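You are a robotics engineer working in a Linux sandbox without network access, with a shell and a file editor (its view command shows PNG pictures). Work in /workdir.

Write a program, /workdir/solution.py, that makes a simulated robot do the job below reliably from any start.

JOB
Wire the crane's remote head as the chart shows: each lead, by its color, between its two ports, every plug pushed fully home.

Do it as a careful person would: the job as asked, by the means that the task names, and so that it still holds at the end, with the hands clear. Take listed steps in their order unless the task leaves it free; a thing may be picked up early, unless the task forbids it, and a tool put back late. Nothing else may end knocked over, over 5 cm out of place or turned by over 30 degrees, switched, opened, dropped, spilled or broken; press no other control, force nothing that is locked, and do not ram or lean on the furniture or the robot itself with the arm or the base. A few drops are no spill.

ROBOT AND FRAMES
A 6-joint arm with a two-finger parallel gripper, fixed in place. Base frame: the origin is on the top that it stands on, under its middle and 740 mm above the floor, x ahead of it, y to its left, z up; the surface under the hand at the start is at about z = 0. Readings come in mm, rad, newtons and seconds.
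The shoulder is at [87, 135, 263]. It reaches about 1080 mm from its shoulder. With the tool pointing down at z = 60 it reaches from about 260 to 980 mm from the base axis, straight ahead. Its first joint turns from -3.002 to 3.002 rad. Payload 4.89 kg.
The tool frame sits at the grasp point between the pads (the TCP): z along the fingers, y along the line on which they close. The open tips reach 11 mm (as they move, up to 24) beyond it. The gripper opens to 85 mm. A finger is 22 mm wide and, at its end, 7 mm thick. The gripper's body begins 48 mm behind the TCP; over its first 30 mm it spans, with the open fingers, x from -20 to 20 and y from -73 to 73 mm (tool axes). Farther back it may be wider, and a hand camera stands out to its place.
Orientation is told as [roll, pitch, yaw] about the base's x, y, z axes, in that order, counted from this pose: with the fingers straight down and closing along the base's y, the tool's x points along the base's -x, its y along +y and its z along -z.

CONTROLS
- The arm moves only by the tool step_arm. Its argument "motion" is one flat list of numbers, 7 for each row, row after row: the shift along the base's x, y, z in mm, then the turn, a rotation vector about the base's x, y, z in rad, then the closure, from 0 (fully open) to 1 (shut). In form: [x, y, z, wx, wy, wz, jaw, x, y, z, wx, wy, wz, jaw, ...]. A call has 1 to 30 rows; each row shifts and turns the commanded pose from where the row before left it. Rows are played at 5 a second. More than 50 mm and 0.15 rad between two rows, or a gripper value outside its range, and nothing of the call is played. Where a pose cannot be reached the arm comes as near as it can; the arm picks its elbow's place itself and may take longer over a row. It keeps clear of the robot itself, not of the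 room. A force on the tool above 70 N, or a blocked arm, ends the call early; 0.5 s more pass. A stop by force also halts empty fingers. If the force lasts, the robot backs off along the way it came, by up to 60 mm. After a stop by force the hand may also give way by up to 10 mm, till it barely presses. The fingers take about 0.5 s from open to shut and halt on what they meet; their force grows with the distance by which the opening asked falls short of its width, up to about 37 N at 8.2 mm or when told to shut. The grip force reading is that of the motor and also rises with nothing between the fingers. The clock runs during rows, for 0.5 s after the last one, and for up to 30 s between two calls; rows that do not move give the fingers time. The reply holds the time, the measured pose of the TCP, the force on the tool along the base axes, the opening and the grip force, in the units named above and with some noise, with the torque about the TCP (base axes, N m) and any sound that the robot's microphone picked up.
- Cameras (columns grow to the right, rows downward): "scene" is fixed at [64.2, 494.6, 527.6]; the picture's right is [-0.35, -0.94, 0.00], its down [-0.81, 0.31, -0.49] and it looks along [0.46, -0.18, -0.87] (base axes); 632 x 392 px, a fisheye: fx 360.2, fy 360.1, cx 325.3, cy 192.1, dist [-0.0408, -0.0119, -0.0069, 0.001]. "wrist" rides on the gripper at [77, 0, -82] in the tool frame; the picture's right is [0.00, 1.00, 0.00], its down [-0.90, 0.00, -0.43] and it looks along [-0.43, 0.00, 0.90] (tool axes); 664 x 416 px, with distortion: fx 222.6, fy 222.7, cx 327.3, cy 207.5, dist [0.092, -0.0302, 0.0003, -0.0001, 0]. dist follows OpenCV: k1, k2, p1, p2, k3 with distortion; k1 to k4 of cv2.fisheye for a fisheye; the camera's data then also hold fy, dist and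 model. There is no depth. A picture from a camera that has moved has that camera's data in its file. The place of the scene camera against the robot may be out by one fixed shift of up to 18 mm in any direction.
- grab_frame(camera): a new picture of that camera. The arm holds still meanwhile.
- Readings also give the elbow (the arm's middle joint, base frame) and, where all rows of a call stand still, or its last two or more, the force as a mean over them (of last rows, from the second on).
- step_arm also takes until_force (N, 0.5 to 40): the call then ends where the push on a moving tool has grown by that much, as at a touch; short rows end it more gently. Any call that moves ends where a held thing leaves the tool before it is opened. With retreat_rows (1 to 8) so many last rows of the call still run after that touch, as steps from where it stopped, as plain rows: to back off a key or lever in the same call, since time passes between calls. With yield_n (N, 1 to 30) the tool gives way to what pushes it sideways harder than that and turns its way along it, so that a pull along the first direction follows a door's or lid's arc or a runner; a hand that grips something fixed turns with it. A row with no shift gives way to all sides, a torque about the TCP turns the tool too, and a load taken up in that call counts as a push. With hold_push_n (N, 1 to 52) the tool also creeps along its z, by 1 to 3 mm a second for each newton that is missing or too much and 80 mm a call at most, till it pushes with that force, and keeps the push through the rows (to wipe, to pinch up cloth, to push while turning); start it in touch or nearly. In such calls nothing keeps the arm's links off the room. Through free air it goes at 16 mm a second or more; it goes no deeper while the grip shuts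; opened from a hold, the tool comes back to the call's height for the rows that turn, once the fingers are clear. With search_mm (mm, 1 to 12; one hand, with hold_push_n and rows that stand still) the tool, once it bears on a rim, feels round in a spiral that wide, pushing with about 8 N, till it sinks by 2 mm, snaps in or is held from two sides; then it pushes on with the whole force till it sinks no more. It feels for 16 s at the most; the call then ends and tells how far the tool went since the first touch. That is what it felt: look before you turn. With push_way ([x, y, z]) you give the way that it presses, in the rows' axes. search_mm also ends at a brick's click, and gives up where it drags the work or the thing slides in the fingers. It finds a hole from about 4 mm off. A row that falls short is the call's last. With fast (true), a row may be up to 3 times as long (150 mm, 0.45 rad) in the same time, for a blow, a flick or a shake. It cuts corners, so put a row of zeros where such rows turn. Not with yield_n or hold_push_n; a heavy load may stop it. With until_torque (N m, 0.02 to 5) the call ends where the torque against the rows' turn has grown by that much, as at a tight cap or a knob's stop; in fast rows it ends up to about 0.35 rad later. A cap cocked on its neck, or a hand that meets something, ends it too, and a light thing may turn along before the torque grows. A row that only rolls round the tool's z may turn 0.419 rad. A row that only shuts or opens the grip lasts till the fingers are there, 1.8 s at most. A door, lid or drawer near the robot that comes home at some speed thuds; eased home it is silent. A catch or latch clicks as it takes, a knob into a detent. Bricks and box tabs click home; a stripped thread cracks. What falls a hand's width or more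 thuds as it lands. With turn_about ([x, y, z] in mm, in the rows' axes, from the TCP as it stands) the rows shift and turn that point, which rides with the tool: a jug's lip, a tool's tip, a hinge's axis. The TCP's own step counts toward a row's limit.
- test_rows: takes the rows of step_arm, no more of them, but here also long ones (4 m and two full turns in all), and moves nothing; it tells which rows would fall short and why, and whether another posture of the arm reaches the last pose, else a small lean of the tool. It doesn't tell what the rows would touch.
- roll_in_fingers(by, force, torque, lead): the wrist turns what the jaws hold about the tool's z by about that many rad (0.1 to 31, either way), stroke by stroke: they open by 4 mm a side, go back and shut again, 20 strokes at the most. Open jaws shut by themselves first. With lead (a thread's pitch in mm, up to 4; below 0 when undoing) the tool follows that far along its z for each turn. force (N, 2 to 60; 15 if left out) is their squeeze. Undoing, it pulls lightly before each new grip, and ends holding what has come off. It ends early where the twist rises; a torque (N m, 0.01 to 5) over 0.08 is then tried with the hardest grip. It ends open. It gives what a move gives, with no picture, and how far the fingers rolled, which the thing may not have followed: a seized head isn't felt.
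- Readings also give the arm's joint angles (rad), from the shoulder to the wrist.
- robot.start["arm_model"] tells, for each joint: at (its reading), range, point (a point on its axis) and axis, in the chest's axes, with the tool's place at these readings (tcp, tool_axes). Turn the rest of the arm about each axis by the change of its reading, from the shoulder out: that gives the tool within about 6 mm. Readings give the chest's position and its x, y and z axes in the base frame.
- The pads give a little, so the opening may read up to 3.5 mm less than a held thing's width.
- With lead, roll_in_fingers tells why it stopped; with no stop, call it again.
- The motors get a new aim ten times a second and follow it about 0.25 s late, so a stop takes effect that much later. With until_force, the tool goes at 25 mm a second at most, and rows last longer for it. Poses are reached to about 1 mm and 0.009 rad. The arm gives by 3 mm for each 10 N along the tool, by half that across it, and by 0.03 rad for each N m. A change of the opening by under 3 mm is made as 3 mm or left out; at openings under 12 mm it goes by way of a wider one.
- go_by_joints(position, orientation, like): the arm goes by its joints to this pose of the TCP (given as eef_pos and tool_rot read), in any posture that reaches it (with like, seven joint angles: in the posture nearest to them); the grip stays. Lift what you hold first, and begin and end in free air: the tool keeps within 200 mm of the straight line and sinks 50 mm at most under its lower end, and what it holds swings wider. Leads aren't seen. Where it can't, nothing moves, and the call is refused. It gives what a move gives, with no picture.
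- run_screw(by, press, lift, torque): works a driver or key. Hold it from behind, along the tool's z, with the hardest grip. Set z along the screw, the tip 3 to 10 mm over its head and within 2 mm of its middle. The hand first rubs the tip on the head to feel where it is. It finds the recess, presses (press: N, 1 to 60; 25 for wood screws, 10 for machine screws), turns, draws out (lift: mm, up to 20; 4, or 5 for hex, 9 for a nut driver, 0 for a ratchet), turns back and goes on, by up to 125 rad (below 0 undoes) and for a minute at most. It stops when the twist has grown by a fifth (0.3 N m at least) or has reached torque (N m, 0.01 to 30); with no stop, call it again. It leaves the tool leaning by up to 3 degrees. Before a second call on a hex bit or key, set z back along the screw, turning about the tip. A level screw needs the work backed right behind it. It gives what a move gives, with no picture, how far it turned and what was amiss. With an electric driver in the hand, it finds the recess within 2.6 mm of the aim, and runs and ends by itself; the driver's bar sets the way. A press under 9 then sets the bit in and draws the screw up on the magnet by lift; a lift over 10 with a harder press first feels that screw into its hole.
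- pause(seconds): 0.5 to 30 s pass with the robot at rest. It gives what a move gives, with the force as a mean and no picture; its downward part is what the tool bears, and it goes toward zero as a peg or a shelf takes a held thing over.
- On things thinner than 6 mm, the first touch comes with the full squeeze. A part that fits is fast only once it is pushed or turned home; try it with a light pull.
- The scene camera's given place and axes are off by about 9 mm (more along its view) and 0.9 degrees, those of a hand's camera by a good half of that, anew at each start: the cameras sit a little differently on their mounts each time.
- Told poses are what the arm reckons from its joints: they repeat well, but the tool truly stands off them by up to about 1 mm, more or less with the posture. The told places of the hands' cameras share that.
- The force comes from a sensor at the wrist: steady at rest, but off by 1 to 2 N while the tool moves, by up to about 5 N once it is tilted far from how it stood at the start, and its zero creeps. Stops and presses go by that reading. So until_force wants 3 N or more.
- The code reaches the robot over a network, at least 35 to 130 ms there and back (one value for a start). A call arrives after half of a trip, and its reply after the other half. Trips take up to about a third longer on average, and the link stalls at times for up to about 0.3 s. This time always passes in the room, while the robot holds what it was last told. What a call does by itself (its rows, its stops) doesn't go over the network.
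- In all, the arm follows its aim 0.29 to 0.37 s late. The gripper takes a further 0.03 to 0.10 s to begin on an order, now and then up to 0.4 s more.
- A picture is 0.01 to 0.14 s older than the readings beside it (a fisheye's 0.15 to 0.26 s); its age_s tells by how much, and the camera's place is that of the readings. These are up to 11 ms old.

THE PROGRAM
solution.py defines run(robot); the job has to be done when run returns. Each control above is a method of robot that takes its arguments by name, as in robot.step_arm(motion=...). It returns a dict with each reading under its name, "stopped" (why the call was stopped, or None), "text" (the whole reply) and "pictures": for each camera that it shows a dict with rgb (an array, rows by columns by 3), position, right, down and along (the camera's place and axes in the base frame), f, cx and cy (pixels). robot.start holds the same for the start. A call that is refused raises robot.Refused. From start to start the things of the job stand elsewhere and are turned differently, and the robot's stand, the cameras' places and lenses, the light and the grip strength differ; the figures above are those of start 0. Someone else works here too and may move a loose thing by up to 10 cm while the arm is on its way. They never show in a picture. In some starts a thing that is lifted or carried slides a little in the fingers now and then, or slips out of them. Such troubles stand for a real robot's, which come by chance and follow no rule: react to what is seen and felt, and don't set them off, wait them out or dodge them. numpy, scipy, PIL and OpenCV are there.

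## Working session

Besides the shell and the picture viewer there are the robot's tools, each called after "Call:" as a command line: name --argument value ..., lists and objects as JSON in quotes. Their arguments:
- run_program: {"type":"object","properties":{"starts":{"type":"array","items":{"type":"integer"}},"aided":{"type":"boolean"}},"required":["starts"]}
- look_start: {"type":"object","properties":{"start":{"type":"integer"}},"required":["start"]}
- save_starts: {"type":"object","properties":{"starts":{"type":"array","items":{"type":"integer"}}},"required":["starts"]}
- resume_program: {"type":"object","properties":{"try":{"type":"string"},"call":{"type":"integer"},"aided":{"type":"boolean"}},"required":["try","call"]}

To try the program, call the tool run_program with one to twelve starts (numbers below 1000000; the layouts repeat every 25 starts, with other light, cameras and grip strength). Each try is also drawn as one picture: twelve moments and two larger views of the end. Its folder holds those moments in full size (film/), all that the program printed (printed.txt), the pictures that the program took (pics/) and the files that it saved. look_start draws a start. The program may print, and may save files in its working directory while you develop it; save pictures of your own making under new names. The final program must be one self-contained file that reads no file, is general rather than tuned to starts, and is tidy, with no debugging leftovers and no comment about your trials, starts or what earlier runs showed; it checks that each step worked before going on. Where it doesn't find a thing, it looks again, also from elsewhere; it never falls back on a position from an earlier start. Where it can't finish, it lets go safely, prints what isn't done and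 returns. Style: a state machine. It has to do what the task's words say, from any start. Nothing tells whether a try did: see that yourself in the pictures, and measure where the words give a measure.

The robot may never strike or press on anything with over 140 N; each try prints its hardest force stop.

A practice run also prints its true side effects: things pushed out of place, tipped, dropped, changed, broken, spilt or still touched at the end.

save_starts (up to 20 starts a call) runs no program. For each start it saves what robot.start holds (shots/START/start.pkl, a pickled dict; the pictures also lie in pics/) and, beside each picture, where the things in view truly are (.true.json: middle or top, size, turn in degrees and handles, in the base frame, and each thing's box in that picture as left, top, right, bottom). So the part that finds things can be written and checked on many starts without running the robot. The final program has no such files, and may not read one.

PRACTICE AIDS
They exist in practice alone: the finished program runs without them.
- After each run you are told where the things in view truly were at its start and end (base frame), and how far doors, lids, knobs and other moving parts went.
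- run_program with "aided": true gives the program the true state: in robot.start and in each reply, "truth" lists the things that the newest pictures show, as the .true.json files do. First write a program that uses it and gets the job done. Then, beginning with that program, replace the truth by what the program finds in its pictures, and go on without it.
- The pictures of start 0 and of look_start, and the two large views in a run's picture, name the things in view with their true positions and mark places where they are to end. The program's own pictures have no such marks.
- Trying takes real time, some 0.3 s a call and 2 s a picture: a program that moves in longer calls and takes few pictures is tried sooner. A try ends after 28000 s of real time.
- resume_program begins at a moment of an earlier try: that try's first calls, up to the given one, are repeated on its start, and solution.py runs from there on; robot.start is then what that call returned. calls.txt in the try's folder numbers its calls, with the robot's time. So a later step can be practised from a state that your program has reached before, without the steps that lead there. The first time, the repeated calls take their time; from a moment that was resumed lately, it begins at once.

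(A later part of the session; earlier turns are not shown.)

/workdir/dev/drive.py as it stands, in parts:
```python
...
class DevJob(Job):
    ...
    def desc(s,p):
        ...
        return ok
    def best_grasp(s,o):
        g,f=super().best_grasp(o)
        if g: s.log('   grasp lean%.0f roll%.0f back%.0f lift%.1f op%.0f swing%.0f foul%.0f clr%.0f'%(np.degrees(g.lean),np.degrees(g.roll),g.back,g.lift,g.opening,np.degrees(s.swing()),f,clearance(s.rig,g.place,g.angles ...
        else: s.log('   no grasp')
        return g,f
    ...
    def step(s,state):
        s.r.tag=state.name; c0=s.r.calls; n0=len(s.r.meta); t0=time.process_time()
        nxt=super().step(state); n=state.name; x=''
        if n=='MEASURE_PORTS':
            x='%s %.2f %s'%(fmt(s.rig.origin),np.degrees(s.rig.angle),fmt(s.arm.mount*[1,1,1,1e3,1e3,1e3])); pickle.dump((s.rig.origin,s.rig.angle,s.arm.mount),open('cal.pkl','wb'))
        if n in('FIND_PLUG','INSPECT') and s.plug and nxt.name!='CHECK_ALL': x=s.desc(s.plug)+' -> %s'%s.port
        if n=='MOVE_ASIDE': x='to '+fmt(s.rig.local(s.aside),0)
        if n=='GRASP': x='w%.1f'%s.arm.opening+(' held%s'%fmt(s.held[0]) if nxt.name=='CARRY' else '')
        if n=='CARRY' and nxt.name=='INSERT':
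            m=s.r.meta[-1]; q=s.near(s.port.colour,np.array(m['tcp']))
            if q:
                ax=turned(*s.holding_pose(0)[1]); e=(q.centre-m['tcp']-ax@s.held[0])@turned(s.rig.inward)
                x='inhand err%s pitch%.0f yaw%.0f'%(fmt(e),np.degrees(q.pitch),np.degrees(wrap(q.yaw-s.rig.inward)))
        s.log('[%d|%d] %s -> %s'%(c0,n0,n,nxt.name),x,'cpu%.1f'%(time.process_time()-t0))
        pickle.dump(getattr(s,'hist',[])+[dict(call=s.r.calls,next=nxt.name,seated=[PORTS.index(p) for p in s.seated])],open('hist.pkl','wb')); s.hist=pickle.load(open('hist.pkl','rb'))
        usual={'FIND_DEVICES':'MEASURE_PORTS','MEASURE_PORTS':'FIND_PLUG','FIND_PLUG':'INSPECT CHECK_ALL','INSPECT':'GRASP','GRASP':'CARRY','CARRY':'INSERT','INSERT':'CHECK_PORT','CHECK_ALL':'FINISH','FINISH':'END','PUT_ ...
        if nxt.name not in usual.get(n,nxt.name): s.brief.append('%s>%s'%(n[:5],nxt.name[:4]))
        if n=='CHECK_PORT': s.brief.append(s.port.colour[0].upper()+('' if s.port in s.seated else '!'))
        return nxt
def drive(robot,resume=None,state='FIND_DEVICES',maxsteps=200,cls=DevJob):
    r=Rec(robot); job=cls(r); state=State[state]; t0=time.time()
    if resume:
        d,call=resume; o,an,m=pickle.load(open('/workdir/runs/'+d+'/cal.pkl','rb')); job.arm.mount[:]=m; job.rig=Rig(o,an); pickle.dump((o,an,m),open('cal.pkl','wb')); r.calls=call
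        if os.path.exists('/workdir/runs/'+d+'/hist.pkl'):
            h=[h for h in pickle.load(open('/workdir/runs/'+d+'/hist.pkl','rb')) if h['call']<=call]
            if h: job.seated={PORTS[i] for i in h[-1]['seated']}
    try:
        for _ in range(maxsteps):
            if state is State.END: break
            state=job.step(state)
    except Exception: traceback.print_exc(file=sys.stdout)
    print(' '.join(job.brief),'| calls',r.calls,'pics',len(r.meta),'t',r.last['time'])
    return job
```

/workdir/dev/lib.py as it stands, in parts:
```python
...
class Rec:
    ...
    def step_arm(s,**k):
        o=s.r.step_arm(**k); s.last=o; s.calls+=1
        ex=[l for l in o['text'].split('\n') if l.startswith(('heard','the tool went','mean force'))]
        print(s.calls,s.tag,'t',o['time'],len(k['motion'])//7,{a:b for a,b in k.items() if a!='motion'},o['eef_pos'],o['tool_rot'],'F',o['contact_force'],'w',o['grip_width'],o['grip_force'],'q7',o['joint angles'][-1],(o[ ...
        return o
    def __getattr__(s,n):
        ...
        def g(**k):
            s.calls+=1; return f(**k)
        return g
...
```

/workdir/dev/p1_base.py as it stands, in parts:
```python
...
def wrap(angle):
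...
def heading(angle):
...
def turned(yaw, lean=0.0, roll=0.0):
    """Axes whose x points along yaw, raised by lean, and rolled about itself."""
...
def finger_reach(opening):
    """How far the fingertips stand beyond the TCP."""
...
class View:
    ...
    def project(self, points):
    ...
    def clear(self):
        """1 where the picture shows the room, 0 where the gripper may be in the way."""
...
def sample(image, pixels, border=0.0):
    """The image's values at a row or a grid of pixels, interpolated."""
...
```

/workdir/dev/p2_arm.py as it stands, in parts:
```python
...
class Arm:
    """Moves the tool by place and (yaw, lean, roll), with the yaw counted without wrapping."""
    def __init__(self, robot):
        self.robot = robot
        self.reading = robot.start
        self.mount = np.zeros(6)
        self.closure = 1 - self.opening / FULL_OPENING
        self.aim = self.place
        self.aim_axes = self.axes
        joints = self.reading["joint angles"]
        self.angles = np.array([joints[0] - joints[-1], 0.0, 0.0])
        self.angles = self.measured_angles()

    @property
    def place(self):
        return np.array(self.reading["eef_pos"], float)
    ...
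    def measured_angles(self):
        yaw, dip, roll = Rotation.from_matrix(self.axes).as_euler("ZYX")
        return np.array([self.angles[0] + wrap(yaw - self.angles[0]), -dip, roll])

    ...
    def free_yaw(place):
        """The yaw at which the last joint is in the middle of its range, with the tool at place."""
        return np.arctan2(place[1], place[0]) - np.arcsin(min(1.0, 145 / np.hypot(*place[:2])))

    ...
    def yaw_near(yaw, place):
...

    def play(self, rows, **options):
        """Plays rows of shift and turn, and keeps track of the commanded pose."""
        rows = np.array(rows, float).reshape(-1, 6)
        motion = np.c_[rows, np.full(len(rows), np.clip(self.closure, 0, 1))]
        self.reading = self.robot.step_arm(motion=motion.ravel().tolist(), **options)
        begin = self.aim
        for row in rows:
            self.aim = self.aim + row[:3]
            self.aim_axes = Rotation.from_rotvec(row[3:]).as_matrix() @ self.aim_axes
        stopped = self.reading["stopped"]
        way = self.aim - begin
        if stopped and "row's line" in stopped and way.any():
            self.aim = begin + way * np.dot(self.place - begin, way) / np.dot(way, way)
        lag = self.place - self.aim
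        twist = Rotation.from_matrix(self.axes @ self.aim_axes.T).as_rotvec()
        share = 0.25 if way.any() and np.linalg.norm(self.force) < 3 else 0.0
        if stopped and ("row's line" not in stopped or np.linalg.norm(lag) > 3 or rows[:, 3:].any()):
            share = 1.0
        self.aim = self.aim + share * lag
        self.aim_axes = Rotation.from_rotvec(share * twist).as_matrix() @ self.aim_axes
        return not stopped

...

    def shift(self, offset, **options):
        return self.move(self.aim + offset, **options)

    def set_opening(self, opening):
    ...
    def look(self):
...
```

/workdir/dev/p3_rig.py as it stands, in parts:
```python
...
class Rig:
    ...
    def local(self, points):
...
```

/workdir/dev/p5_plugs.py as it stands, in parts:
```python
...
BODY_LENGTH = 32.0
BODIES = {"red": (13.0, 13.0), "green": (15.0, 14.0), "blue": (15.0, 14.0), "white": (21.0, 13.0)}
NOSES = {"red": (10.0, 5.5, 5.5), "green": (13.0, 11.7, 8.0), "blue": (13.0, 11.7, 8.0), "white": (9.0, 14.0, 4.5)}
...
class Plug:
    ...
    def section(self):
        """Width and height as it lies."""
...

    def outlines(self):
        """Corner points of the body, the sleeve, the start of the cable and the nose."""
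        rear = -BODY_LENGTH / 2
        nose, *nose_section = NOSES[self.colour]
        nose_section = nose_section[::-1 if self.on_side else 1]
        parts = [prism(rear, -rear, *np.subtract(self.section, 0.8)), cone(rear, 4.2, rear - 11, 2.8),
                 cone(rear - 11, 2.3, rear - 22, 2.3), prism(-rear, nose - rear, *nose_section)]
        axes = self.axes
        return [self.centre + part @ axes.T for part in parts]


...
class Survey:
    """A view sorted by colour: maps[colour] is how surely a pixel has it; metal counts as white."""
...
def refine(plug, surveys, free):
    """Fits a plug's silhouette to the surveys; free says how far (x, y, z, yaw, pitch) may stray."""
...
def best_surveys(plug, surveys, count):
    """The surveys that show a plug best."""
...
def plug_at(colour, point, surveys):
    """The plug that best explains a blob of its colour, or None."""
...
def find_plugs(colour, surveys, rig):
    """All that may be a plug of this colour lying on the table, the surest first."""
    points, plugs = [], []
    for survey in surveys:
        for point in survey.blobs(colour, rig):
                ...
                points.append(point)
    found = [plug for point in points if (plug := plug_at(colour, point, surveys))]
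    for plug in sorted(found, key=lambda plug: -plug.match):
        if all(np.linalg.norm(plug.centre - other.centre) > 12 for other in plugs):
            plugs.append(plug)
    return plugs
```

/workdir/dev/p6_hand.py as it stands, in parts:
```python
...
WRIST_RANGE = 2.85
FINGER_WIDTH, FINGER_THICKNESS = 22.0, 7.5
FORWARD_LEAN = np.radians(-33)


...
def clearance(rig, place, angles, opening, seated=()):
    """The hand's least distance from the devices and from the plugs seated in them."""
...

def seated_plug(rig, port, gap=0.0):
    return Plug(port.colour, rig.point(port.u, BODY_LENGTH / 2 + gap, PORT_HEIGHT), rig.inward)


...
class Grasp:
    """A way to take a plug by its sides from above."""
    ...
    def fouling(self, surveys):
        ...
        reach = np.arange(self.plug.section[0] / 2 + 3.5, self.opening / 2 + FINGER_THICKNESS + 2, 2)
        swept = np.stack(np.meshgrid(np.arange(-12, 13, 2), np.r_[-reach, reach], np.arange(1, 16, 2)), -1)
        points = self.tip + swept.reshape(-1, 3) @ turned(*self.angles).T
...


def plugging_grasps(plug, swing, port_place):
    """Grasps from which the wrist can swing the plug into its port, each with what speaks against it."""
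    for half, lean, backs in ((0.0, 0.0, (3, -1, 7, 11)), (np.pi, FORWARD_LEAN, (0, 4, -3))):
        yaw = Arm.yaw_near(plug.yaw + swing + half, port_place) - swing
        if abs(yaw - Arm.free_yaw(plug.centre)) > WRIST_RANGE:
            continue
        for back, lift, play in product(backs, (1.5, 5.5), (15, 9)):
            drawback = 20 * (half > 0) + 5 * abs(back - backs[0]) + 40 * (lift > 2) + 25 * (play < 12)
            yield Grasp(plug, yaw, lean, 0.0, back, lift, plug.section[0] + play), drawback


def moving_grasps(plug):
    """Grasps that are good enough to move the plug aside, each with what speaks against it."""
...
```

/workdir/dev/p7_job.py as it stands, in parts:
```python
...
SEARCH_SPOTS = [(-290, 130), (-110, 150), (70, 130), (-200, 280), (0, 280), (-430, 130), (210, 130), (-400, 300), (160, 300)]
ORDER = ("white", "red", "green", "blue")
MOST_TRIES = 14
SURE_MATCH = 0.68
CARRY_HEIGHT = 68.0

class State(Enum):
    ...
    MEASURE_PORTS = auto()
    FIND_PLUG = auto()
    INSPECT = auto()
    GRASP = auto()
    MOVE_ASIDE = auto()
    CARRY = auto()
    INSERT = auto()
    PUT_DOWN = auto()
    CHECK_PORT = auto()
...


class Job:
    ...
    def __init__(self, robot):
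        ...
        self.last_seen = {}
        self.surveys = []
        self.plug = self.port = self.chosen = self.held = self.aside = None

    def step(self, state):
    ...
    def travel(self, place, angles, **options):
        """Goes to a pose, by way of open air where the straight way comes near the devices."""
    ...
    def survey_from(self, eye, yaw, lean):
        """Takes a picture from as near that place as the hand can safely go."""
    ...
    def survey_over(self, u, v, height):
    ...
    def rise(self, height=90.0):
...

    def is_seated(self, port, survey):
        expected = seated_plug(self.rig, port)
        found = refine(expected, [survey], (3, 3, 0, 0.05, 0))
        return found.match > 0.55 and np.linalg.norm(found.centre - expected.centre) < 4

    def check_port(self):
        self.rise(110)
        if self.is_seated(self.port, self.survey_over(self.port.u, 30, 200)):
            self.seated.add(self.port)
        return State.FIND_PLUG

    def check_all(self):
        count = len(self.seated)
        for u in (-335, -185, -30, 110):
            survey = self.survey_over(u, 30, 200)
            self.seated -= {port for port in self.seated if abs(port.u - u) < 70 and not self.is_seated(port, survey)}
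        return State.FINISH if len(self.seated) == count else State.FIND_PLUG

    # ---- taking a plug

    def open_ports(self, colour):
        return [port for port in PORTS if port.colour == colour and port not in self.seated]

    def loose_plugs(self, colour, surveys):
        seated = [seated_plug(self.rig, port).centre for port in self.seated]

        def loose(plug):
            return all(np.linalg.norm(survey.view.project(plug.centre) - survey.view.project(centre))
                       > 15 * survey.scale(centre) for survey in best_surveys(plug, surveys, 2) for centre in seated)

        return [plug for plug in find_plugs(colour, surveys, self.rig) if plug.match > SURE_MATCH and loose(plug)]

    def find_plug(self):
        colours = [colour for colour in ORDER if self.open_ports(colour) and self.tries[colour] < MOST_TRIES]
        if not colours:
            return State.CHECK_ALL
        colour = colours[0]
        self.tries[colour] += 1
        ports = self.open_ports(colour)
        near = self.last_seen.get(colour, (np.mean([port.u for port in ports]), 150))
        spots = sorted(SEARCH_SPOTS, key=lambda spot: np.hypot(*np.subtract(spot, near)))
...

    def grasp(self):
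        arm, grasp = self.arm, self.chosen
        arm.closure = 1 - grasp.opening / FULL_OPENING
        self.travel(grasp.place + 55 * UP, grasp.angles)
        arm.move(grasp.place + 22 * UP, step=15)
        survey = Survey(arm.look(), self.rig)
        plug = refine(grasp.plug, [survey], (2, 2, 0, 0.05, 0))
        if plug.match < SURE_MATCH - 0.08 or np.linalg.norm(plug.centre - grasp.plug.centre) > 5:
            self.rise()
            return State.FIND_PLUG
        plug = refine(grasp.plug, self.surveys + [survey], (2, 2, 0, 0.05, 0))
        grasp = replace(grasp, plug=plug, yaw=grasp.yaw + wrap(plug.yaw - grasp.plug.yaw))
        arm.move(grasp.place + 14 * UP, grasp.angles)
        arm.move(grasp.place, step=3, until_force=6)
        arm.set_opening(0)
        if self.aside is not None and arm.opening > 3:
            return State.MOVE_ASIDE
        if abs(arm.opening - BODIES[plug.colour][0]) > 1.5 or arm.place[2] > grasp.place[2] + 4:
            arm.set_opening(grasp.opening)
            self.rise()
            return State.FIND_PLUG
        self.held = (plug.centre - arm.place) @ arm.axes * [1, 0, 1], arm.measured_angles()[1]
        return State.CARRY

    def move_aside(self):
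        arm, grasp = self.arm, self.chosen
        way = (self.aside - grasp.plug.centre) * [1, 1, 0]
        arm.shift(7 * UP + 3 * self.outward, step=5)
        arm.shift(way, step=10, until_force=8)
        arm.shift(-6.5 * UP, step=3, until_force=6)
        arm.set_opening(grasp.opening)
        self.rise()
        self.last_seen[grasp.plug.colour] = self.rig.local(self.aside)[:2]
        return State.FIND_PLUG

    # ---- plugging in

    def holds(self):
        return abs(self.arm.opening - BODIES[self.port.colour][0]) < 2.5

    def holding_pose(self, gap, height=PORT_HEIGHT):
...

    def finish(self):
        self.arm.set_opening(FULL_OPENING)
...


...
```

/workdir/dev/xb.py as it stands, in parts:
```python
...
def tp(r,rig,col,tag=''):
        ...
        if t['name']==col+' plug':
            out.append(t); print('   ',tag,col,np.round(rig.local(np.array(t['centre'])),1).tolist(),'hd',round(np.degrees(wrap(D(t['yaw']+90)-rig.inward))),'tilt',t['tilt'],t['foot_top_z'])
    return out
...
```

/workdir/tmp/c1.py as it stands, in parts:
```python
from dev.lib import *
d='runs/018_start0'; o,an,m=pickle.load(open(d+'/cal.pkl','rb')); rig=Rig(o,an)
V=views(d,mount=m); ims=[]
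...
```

```bash
cd /workdir; python - <<'E'
p='/workdir/dev/p2_arm.py'; s=open(p).read()
i=s.index('    def play(self'); j=s.index('    def shift(self')
s=s[:i]+'''    def motion(self, rows):
        return np.c_[rows, np.full(len(rows), np.clip(self.closure, 0, 1))].ravel().tolist()

    def play(self, rows, **options):
        """Plays rows of shift and turn, and keeps track of the commanded pose; False if they were cut short."""
        rows = np.array(rows, float).reshape(-1, 6)
        self.reading = self.robot.step_arm(motion=self.motion(rows), **options)
        begin = self.aim
        for row in rows:
            self.aim = self.aim + row[:3]
            self.aim_axes = Rotation.from_rotvec(row[3:]).as_matrix() @ self.aim_axes
        stopped = self.reading["stopped"] or "out of reach" * self.tells("out of reach")
        way = self.aim - begin
        if "row's line" in stopped and way.any():
            self.aim = begin + way * np.dot(self.place - begin, way) / np.dot(way, way)
        lag = self.place - self.aim
        twist = Rotation.from_matrix(self.axes @ self.aim_axes.T).as_rotvec()
        share = 0.0
        if way.any() and np.linalg.norm(self.force) < 3:
            share = 0.25 if np.linalg.norm(lag) < 4 else 1.0
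        if stopped and ("row's line" not in stopped or np.linalg.norm(lag) > 3 or rows[:, 3:].any()):
            share = 1.0
        self.aim = self.aim + share * lag
        self.aim_axes = Rotation.from_rotvec(share * twist).as_matrix() @ self.aim_axes
        return not stopped

    def tells(self, words):
        return words in self.reading["text"]

    @staticmethod
    def waypoints(start, goal, step, turn):
        """Poses (place and angles in one row) that lead evenly from start to goal."""
        way = goal - start
        count = int(max(np.linalg.norm(way[:3]) / step, np.abs(way[3:]).sum() / turn)) + 1
        return np.linspace(start, goal, count + 1)[1:]

    def rows_through(self, poses, most_turn):
        rows, at, axes = [], self.aim, self.aim_axes
        for pose in poses:
            spin = Rotation.from_matrix(turned(*pose[3:]) @ axes.T).as_rotvec()
            spin *= min(1.0, most_turn / max(np.linalg.norm(spin), 1e-9))
            rows.append(np.r_[pose[:3] - at, spin])
            at, axes = pose[:3], Rotation.from_rotvec(spin).as_matrix() @ axes
        return rows

    def reaches(self, *poses):
        """Whether the arm could go through these pairs of place and angles."""
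        stops = [np.r_[self.aim, self.angles]] + [np.concatenate(pose) for pose in poses]
        poses = np.concatenate([self.waypoints(start, goal, 400, 0.7) for start, goal in zip(stops, stops[1:])])
        return "fall short" not in self.robot.test_rows(motion=self.motion(self.rows_through(poses, 1.0)))["text"]

    def move(self, place, angles=None, step=40.0, turn=0.13, **options):
        """Goes straight to a pose; False if the move was cut short."""
        angles = self.angles if angles is None else np.pad(np.float64(angles), (0, 3 - len(angles)))
        poses = self.waypoints(np.r_[self.aim, self.angles], np.r_[place, angles], step, turn)
        for done in range(0, len(poses), 28):
            if not self.play(self.rows_through(poses[done:done + 28], 0.149) + [np.zeros(6)], **options):
                self.angles = self.measured_angles()
                return False
        self.angles = angles
        return True

'''+s[j:]
s=s.replace('''        joints = self.reading["joint angles"]
        self.angles = np.array([joints[0] - joints[-1], 0.0, 0.0])
        self.angles = self.measured_angles()

    @property
    def place''','''        self.angles = self.measured_angles()

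    @property
    def place''')
s=s.replace('''        yaw, dip, roll = Rotation.from_matrix(self.axes).as_euler("ZYX")
        return np.array([self.angles[0] + wrap(yaw - self.angles[0]), -dip, roll])''','''        first, *_, last = self.reading["joint angles"]
        yaw, dip, roll = Rotation.from_matrix(self.axes).as_euler("ZYX")
        return np.array([first - last + wrap(yaw - first + last), -dip, roll])''')
s=s.replace("        return np.arctan2(place[1], place[0]) - np.arcsin(min(1.0, 145 / np.hypot(*place[:2])))",
"        x, y = place[0] - 60, place[1]\n        return np.arctan2(y, x) - np.arcsin(min(1.0, 134 / np.hypot(x, y)))")
open(p,'w').write(s)

p='/workdir/dev/p5_plugs.py'; s=open(p).read()
s=s.replace('''    def outlines(self):''','''    def flat(self):
        """The same plug, taken to lie on its broad face."""
        return replace(self, on_side=False, centre=np.r_[self.centre[:2], BODIES[self.colour][1] / 2])

    def outlines(self):''')
s=s.replace('''    found = [plug for point in points if (plug := plug_at(colour, point, surveys))]
''','''    found = [plug for point in points if (plug := plug_at(colour, point, surveys))
             and rig.local(np.concatenate(plug.outlines()[::3]))[:, 1].min() > -3]
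''')
open(p,'w').write(s)

p='/workdir/dev/p6_hand.py'; s=open(p).read()
s=s.replace("FORWARD_LEAN = np.radians(-33)\n","""HOLDS = [(False, 0, 0), (False, 20, 15), (True, -33, 20), (True, -18, 30)]  # camera ahead of the plug, lean, drawback
""")
s=s.replace('''def seated_plug(''','''def covered(points, surveys):
    """How surely something lies on the table at each point, or no view shows it."""
    shown, bare = np.moveaxis([[sample(layer, survey.view.project(points)) for layer in (survey.table, survey.bare)]
                               for survey in surveys], 1, 0)
    return np.maximum((shown - bare).max(0), 1 - shown.max(0))


def in_loop(rig, colour, point):
    """Whether a point lies where the loop of that lead will come to lie."""
    one, other = (port.u for port in PORTS if port.colour == colour)
    u, v, _ = rig.local(point)
    return np.hypot((u - (one + other) / 2) / (abs(one - other) / 2 + 45), max(0, v - 60) / 165) < 1


def seated_plug(''')
s=s.replace("np.arange(1, 16, 2)), -1)","np.arange(1, 34, 2)), -1)")
i=s.index('def plugging_grasps'); j=s.index('def moving_grasps')
s=s[:i]+'''def plugging_grasps(plug, swing, port_place):
    """Grasps from which the wrist can swing the plug into its port, each with what speaks against it."""
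    for reverse, lean, drawback in HOLDS:
        yaw = Arm.yaw_near(plug.yaw + swing + np.pi * reverse, port_place) - swing
        if abs(yaw - Arm.free_yaw(plug.centre)) > WRIST_RANGE:
            continue
        for back, lift, play in product((0, 4, -3, 8), (1.5, 5.5), (15, 9)):
            grasp = Grasp(plug, yaw, np.radians(lean), 0.0, 4 - abs(lean) / 9 + back, lift, plug.section[0] + play)
            yield grasp, drawback + 5 * abs(back) + 40 * (lift > 2) + 25 * (play < 12)


'''+s[j:]
open(p,'w').write(s)
E
python - <<'E'
p='/workdir/dev/p7_job.py'; s=open(p).read()
s=s.replace('ORDER = ("white", "red", "green", "blue")','ORDER = ("red", "white", "green", "blue")')
s=s.replace("SURE_MATCH = 0.68\n","SURE_MATCH, LEAST_MATCH = 0.68, 0.5\n")
s=s.replace("    MOVE_ASIDE = auto()\n","    MOVE_ASIDE = auto()\n    ROLL_OVER = auto()\n")
s=s.replace("self.plug = self.port = self.chosen = self.held = self.aside = None","self.mistaken = []\n        self.plug = self.port = self.in_way_of = self.chosen = self.held = self.aside = None")
i=s.index('    def is_seated'); j=s.index('    def grasp(self)')
s=s[:i]+'''    def is_seated(self, port, survey):
        expected = seated_plug(self.rig, port)
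        found = refine(expected, [survey], (3, 3, 0, 0.05, 0))
        return found.match > LEAST_MATCH and np.linalg.norm(found.centre - expected.centre) < 4

    def looks_seated(self, port):
        """Looks down along the front at the port, from one side and, if need be, from the other."""
        side = 70 * np.sign(-110 - port.u)
        return any(self.is_seated(port, self.survey_over(port.u + offset, 25, 200)) for offset in (side, -side))

    def check_port(self):
        self.rise(110)
        if self.looks_seated(self.port):
            self.seated.add(self.port)
        return State.FIND_PLUG

    def check_all(self):
        surveys = [self.survey_over(u, 25, 200) for u in (-320, -130, 90)]
        loose = {port for port in self.seated
                 if not any(self.is_seated(port, survey) for survey in best_surveys(seated_plug(self.rig, port), surveys, 1))
                 and not self.looks_seated(port)}
        self.seated -= loose
        return State.FIND_PLUG if loose else State.FINISH

    # ---- finding a plug

    def open_ports(self, colour):
        return [port for port in PORTS if port.colour == colour and port not in self.seated]

    def loose_plugs(self, colour, least=SURE_MATCH):
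        return [plug for plug in find_plugs(colour, self.surveys, self.rig) if plug.match > least
                and all(other.colour != colour or np.linalg.norm(plug.centre - other.centre) > 10 for other in self.mistaken)
                ][:len(self.open_ports(colour))]

    def search(self, colour):
        """Looks from more and more places, until the lead's loose plugs are all found."""
        ports = self.open_ports(colour)
        near = self.last_seen.get(colour, (ports[0].u, 150))
        spots = sorted(SEARCH_SPOTS, key=lambda spot: np.hypot(*np.subtract(spot, near)))
        for u, v in [(near[0], max(near[1], 90))] + spots:
            if len(plugs := self.loose_plugs(colour)) == len(ports):
                return plugs
            self.surveys.append(self.survey_over(u, v, 260))
        return self.loose_plugs(colour, LEAST_MATCH)

    def choose_lead(self, colours):
        """The lead whose loop would cover the fewest plugs of other leads, and those plugs."""
        self.surveys = [self.survey_over(u, v, 260) for u, v in
                        sorted(SEARCH_SPOTS[:3], key=lambda spot: abs(spot[0] - self.rig.local(self.arm.place)[0]))]
        plugs = [plug for colour in colours for plug in self.loose_plugs(colour)]
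        self.last_seen.update((plug.colour, self.rig.local(plug.centre)[:2]) for plug in plugs)
        in_way = {colour: [plug for plug in plugs if plug.colour != colour and in_loop(self.rig, colour, plug.centre)]
                  for colour in colours}
        return min(in_way.items(), key=lambda item: len(item[1]))

    def find_plug(self):
        colours = [colour for colour in ORDER if self.open_ports(colour) and self.tries[colour] < MOST_TRIES]
        if not colours:
            return State.CHECK_ALL
        self.surveys, self.in_way_of = [], None
        begun = [colour for colour in colours if len(self.open_ports(colour)) == 1 or self.tries[colour]]
        colour, in_way = (begun[0], []) if begun or len(colours) == 1 and (begun := colours) else self.choose_lead(colours)
        if in_way and self.tries["clearing"] < MOST_TRIES / 2:
            self.tries["clearing"] += 1
            self.plug, self.in_way_of = max(in_way, key=lambda plug: self.rig.local(plug.centre)[1]), colour
            return State.INSPECT
        self.tries[colour] += 1
        plugs = self.search(colour)
        if not plugs:
            self.tries[colour] += 3
            self.mistaken = []
            return State.FIND_PLUG
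        self.plug, *others = sorted(plugs, key=lambda plug: self.rig.local(plug.centre)[1])
        on_right = others and (others[0].centre - self.plug.centre) @ self.plug.axes[:, 1] > 0
        self.port = self.open_ports(colour)[-1 if on_right else 0]
        self.last_seen[colour] = self.rig.local(self.plug.centre)[:2]
        if others:
            self.last_seen[colour] = self.rig.local(others[0].centre)[:2]
        return State.INSPECT

    # ---- taking a plug

    def swing(self):
        """The turn that points the plug at its port and leaves the lead as a plain loop."""
        mates = [port for port in self.seated if port.colour == self.port.colour]
        bias = sum(np.sign(self.port.u - mate.u) for mate in mates) * np.radians(60)
        return wrap(self.rig.inward - self.plug.yaw + bias) - bias

    def best_grasp(self, options, surveys, then):
        """The best grasp that the arm can make and follow by the poses then(grasp), and by how much it fouls."""
        options, barred = sorted(options, key=lambda option: option[1]), []
        while True:
            cost, best, fouling = np.inf, None, np.inf
            for grasp, drawback in options:
                if (drawback < cost and tuple(grasp.angles) not in barred
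                        and clearance(self.rig, grasp.place, grasp.angles, grasp.opening, self.seated) > 2.5
                        and all(clearance(self.rig, *pose, grasp.plug.section[0]) > -1 for pose in then(grasp))):
                    fouls = grasp.fouling(surveys)
                    if drawback + max(0, fouls - 60) < cost:
                        cost, best, fouling = drawback + max(0, fouls - 60), grasp, fouls
            if not best or self.arm.reaches((best.place + 55 * UP, best.angles), (best.place, best.angles), *then(best)):
                return best, fouling
            barred.append(tuple(best.angles))

    def way_to_port(self, grasp):
        hold = (grasp.plug.centre - grasp.place) @ turned(*grasp.angles), grasp.angles
        return [self.holding_pose(hold, 70, CARRY_HEIGHT), self.holding_pose(hold, 0)]

    def inspect(self):
        """Looks at the plug from both sides and plans the grasp: to plug it in or else to move it aside."""
        plug, yaw = self.plug, self.arm.yaw_near(self.plug.yaw, self.plug.centre)
        options = []
        if not self.in_way_of:
            options = list(plugging_grasps(plug, self.swing(), seated_plug(self.rig, self.port).centre))
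        yaw = options[0][0].yaw if options else yaw
        self.close_ups = [self.survey_from(plug.centre + turned(yaw) @ [-10, side, 160], yaw, np.radians(-8))
                          for side in (65, -65)]
        found = plug_at(plug.colour, plug.centre, self.close_ups)
        if not found or found.match < LEAST_MATCH + 0.05:
            self.mistaken.append(plug)
            return State.FIND_PLUG
        self.plug, self.aside, fouling = found.flat(), None, np.inf
        if options:
            options = plugging_grasps(self.plug, self.swing(), seated_plug(self.rig, self.port).centre)
            self.chosen, fouling = self.best_grasp(options, self.close_ups, self.way_to_port)
        if fouling > 250:
            self.chosen, _ = self.best_grasp(moving_grasps(self.plug), self.close_ups, lambda grasp: [])
            self.aside = self.chosen and self.clear_spot(self.chosen)
        return State.GRASP if self.chosen else State.FIND_PLUG

    def clear_spot(self, grasp):
        """A place near the plug with room for the fingers and the hand, and in no lead's way."""
        plug, rig = grasp.plug, self.rig
        area = np.stack(np.meshgrid(np.arange(-18, 31, 3), np.arange(-30, 31, 3), [-4]), -1).reshape(-1, 3) @ plug.axes.T
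        anchors = [seated_plug(rig, port).centre for port in self.seated if port.colour == plug.colour]
        loops = {port.colour for port in self.seated if port.colour != plug.colour} | {self.in_way_of} - {None}

        def drawback(way):
            spot = plug.centre + way
            v = rig.local(spot)[1]
            return (3 * covered(spot + area, self.surveys + self.close_ups).sum()
                    + np.linalg.norm(way) - 0.4 * way @ plug.axes[:, 0]
                    + 10 * max(0, 90 - v) + 2 * max(0, v - 260)
                    + sum(10 * max(0, np.linalg.norm(spot - anchor) - 240) for anchor in anchors)
                    + sum(300 * in_loop(rig, colour, spot - 20 * self.outward) for colour in loops)
                    + 1000 * (clearance(rig, grasp.place + way, grasp.angles, grasp.opening, self.seated) < 5))

        return plug.centre + min((distance * heading(turn) for distance in (30, 45, 60, 80, 100, 125, 150, 180)
                                  for turn in np.arange(20) * np.pi / 10), key=drawback)

'''+s[j:]
i=s.index('    def grasp(self)'); j=s.index('    def finish(self)')
s=s[:i]+'''    def grasp(self):
        arm, grasp = self.arm, self.chosen
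        arm.closure = 1 - grasp.opening / FULL_OPENING
        self.travel(grasp.place + 60 * UP, grasp.angles)
        arm.move(grasp.place + 25 * UP, step=15, until_force=6)
        survey = Survey(arm.look(), self.rig)
        plug = refine(grasp.plug, [survey], (2, 2, 0, 0.05, 0))
        if plug.match < LEAST_MATCH or np.linalg.norm(plug.centre - grasp.plug.centre) > 5:
            self.rise()
            return State.FIND_PLUG
        self.plug = plug = refine(grasp.plug, self.close_ups + [survey], (2, 2, 0, 0.05, 0))
        self.chosen = grasp = replace(grasp, plug=plug, yaw=grasp.yaw + wrap(plug.yaw - grasp.plug.yaw))
        arm.move(grasp.place + 14 * UP, grasp.angles)
        arm.move(grasp.place, step=3, until_force=6)
        arm.set_opening(0)
        width, height = BODIES[plug.colour]
        self.held = (plug.centre - arm.place) @ arm.axes * [1, 0, 1], arm.measured_angles()
        if self.aside is not None:
            if arm.opening > 3:
                return State.MOVE_ASIDE
        elif arm.place[2] < grasp.place[2] + 4 and height - 1 < arm.opening < width + 1.5:
            return State.CARRY if arm.opening >= (width + height) / 2 or width == height else State.ROLL_OVER
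        return self.let_go()

    def let_go(self):
        self.last_seen[self.plug.colour] = self.rig.local(self.arm.place)[:2]
        self.arm.set_opening(self.chosen.opening)
        self.rise(110)
        return State.FIND_PLUG

    def move_aside(self):
        arm = self.arm
        way = (self.aside - self.plug.centre) * [1, 1, 0]
        arm.shift(18 * UP + 3 * self.outward, step=6)
        arm.shift(way, step=10, until_force=8)
        arm.shift(-17.5 * UP, step=3, until_force=6)
        return self.let_go()

    def roll_over(self, side=1):
        """Tips the held plug over its long edge, by a quarter turn."""
        arm, grasp = self.arm, self.chosen
        width = arm.opening
        arm.shift(25 * UP, step=8)
        angles = (grasp.yaw, grasp.lean, side * np.radians(52))
        axes = turned(*angles)
        tip = np.r_[grasp.tip[:2], 1.0 + np.abs(axes[2, :2]) @ [FINGER_WIDTH / 2, width / 2 + FINGER_THICKNESS]]
        place = tip + finger_reach(width) * axes[:, 2]
        arm.move(place + 12 * UP, angles, turn=0.1)
        arm.move(place, step=3, until_force=6)
        arm.closure = 1 - (width + 8) / FULL_OPENING
        arm.shift(4 * side * axes[:, 1])
        arm.shift(35 * axes[:, 2], step=5)
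        self.rise(110)
        arm.move(arm.aim, (grasp.yaw, grasp.lean))
        return State.FIND_PLUG

    # ---- plugging in

    def holds(self):
        return abs(self.arm.opening - BODIES[self.port.colour][0]) < 2.5

    def holding_pose(self, hold, gap, height=PORT_HEIGHT):
        """The hand's pose that brings a plug, held so, before its port, gap short of home."""
        offset, (yaw, lean, _) = hold
        centre = seated_plug(self.rig, self.port, gap).centre + (height - PORT_HEIGHT) * UP
        yaw += self.swing()
        angles = (yaw + wrap(2 * (self.rig.inward - yaw)) / 2, lean, 0.0)
        return centre - turned(*angles) @ offset, angles

    def held_centre(self):
        return self.arm.place + self.arm.axes @ self.held[0]

    def gap(self):
        """How far the held plug is from home."""
        return self.rig.local(self.held_centre())[1] - BODY_LENGTH / 2

    def carry(self):
        arm = self.arm
        arm.shift((CARRY_HEIGHT - self.plug.centre[2]) * UP, step=15)
        if self.holds() and self.travel(*self.holding_pose(self.held, 70, CARRY_HEIGHT), step=20) and self.holds():
            arm.look()
            arm.move(*self.holding_pose(self.held, NOSES[self.port.colour][0] + 14, PORT_HEIGHT + 14), step=15)
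            if self.holds():
                return State.INSERT
        return State.PUT_BACK

    def push_home(self, rest):
        """Pushes on in short steps till the plug has snapped in and is home; False if it is stopped before."""
        arm, snapped = self.arm, False
        for _ in range(14):
            before = self.gap()
            arm.play([np.r_[-2.5 * self.outward, 0, 0, 0], np.zeros(6), np.zeros(6)])
            snapped |= arm.tells("snap")
            push = (arm.force - rest) @ self.outward
            on_rim = before - self.gap() < 0.55 and self.at_rim()
            if push > 32 or push > 9 and (snapped or on_rim) or self.gap() < -5:
                break
        return snapped

    def at_rim(self):
        return self.gap() > NOSES[self.port.colour][0] - 2.8

    def insert(self):
        arm, gap = self.arm, NOSES[self.port.colour][0] + 4
        arm.move(*self.holding_pose(self.held, gap), step=10)
        arm.shift(seated_plug(self.rig, self.port, gap).centre - self.held_centre())
        if self.port.colour == "white":
            arm.set_opening(BODIES["white"][0] - 5)
        rest = arm.force
        home = self.push_home(rest)
        if not home and self.at_rim():
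            arm.move(arm.place + self.outward)
            arm.play(np.zeros((3, 6)), hold_push_n=10, search_mm=5, push_way=(-self.outward).tolist())
            arm.aim = arm.place
            home = arm.tells("snap") or self.push_home(rest)
        if not home:
            arm.move(arm.place + 25 * self.outward, step=6)
            return State.PUT_BACK
        arm.shift(self.outward * ((arm.force - rest) @ self.outward - 3) / 2.7)
        arm.set_opening(BODIES[self.port.colour][0] + 14)
        return State.CHECK_PORT

    def put_back(self):
        """Lays what the fingers still hold back where it was taken."""
        arm, grasp = self.arm, self.chosen
        if arm.opening > 2:
            arm.closure = 1.0
            self.rise(grasp.place[2] + CARRY_HEIGHT - 7)
            self.travel(grasp.place + (CARRY_HEIGHT - 7) * UP, grasp.angles, step=20)
            arm.move(grasp.place + UP, step=5, until_force=6)
        return self.let_go()

'''+s[j:]
s=s.replace("PUT_DOWN","PUT_BACK").replace("        self.surveys = []\n        self.mistaken","        self.surveys, self.close_ups = [], []\n        self.mistaken")
open(p,'w').write(s)
p='/workdir/dev/drive.py'; s=open(p).read()
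s=s.replace("def best_grasp(s,o):\n        g,f=super().best_grasp(o)","def best_grasp(s,*o):\n        g,f=super().best_grasp(*o)").replace("np.degrees(s.swing()),f","np.degrees(s.swing()) if not s.in_way_of else 0,f")
s=s.replace("s.holding_pose(0)","s.holding_pose(s.held,0)").replace("PUT_DOWN","PUT_BACK").replace("+' -> %s'%s.port","+' -> %s'%(s.port if not s.in_way_of else 'out of '+s.in_way_of)")
s=s.replace("'MOVE_ASIDE':'FIND_PLUG'","'MOVE_ASIDE':'FIND_PLUG','ROLL_OVER':'FIND_PLUG'")
s=s.replace("        if n=='CHECK_PORT': s.brief","        if n=='FIND_PLUG' and s.in_way_of: s.brief.append('clr')\n        if n=='CHECK_PORT': s.brief")
open(p,'w').write(s)
p='/workdir/dev/lib.py'; s=open(p).read()
s=s.replace("('heard','the tool went','mean force')","('heard','the tool went','mean force','out of reach')")
s=s.replace("            s.calls+=1; return f(**k)","            s.calls+=1; o=f(**k); print(s.calls,n,o['text'][:150].replace('\\n',' '),file=s.log,flush=True); return o")
open(p,'w').write(s)
E
cat > solution.py <<'E'
import sys; sys.path.insert(0,"/workdir")
from dev.drive import *
def run(robot):
    job=drive(robot,resume=('018_start0',33),maxsteps=0); a=job.arm
    def until(stop,state,col):
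        job.tries.clear(); job.tries.update({c:99 for c in ORDER if c!=col}); job.tries[col]=1
        for _ in range(12):
            if state.name in stop: return state
            state=job.step(state)
    for col,pick in (('green',1),('white',1)):
        job.tries.clear(); job.surveys=[]; job.in_way_of=None; job.port=job.open_ports(col)[0]
        job.last_seen[col]=(-40,220) if col=='green' else (-200,120)
        for k in range(3):
            job.surveys=[]; P=sorted(job.search(col),key=lambda p:job.rig.local(p.centre)[1]); job.plug=P[-1]
            print(col,k,[(t['foot_top_z'],t['tilt']) for t in job.r.truth if t['name']==col+' plug'],[job.desc(p) for p in P])
            s=job.step(State.INSPECT)
            if job.aside is None: job.chosen=replace(job.chosen,lift=5.5 if k<2 else 1.5)
            if k<2: job.chosen=replace(job.chosen,yaw=a.yaw_near(job.plug.yaw+(np.pi if col=='green' else 0),job.plug.centre),lean=0,back=2)
            s=job.step(s); print('  ',s,a.opening)
            if k<2: job.r.tag='ROLL'; job.roll_over(-1)
            else:
                for _ in range(4):
                    if s.name=='FIND_PLUG': break
                    s=job.step(s)
    print(job.brief)
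E
```

```text
(no output)
```

Call:
resume_program --try "018_start0" --call 33 --aided true

```text
start 0: the program ran to its end; ended at 265 s after 128 calls; force stops 0; side effects: none; picture: runs/021_start0/film.png
truly, at the start (base frame, mm): red lead middle [781.0, 295.0, 3.0]; red plug middle [678.0, 346.0, 7.0], turned 77.0 degrees; red plug middle [666.0, 295.0, 7.0], turned 77.0 degrees; green lead middle [726.0, 426.0, 3.0]; green plug middle [598.0, 457.0, 7.0], turned 88.0 degrees; green plug middle [596.0, 405.0, 7.0], turned 88.0 degrees; blue lead middle [378.0, 549.0, 3.0]; blue plug middle [500.0, 499.0, 7.0], turned -124.0 degrees; blue plug middle [471.0, 456.0, 7.0], turned -124.0 degrees; white lead middle [336.0, 318.0, 3.0]; white plug middle [447.0, 347.0, 7.0], turned -89.0 degrees; white plug middle [449.0, 295.0, 7.0], turned -89.0 degrees; wiring chart middle [520.0, -18.0, 183.0], turned -180.0 degrees
truly, at the end (base frame, mm): red lead middle [781.0, 295.0, 3.0]; red plug middle [678.0, 346.0, 7.0], turned 77.0 degrees; red plug middle [666.0, 295.0, 7.0], turned 77.0 degrees; green lead middle [678.0, 364.0, 11.0]; green plug middle [640.0, 240.0, 40.0], turned 180.0 degrees; green plug middle [560.0, 388.0, 7.0], turned 71.0 degrees; blue lead middle [378.0, 549.0, 3.0]; blue plug middle [500.0, 499.0, 7.0], turned -124.0 degrees; blue plug middle [471.0, 456.0, 7.0], turned -124.0 degrees; white lead middle [336.0, 316.0, 3.0]; white plug middle [448.0, 335.0, 7.0], turned -93.0 degrees; white plug middle [449.0, 295.0, 7.0], turned -88.0 degrees; wiring chart middle [520.0, -18.0, 183.0], turned -180.0 degrees
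 | calls 33 pics 0 t 53.7
green 0 [([0.0, 14.0], 90), ([0.0, 14.0], 90)] ['green (-37,174,7) hd-92 m0.89 err(-0.9,0.5,0.0) dy-0.0 tp0', 'green (-34,226,7) hd-92 m0.88 err(-1.3,0.7,0.0) dy-0.1 tp0']
   State.CARRY 14.9
green 1 [([0.0, 14.0], 90), ([0.0, 14.0], 90)] ['green (-37,174,7) hd-92 m0.89 err(-1.1,0.6,0.0) dy-0.1 tp0', 'green (-34,220,7) hd-91 m0.89 err(-1.7,1.1,0.0) dy0.3 tp0']
   State.CARRY 14.9
green 2 [([0.0, 14.0], 90), ([0.0, 14.0], 90)] ['green (-36,174,7) hd-92 m0.88 err(-1.3,0.4,0.0) dy-0.1 tp0', 'green (-35,215,7) hd-89 m0.87 err(-1.2,1.2,0.0) dy-0.0 tp0']
   State.CARRY 15.1
white 0 [([0.0, 13.0], 90), ([0.0, 13.0], 90)] ['white (-196,64,7) hd91 m0.90 err(-0.3,-0.3,-0.5) dy0.4 tp0', 'white (-197,116,7) hd91 m0.87 err(0.6,-0.4,-0.5) dy0.3 tp0']
   State.CARRY 20.9
white 1 [([0.0, 13.0], 90), ([0.0, 13.0], 90)] ['white (-196,64,7) hd91 m0.89 err(-0.1,-0.5,-0.5) dy-0.7 tp0', 'white (-196,110,7) hd89 m0.87 err(0.7,-0.6,-0.5) dy0.0 tp0']
   State.CARRY 20.9
white 2 [([0.0, 13.0], 90), ([0.0, 13.0], 90)] ['white (-196,64,7) hd91 m0.89 err(-0.1,-0.3,-0.5) dy-0.7 tp0', 'white (-197,105,7) hd87 m0.88 err(0.0,0.2,-0.5) dy-0.3 tp0']
   State.FIND_PLUG 36.0
['G', 'GRASP>FIND']
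```

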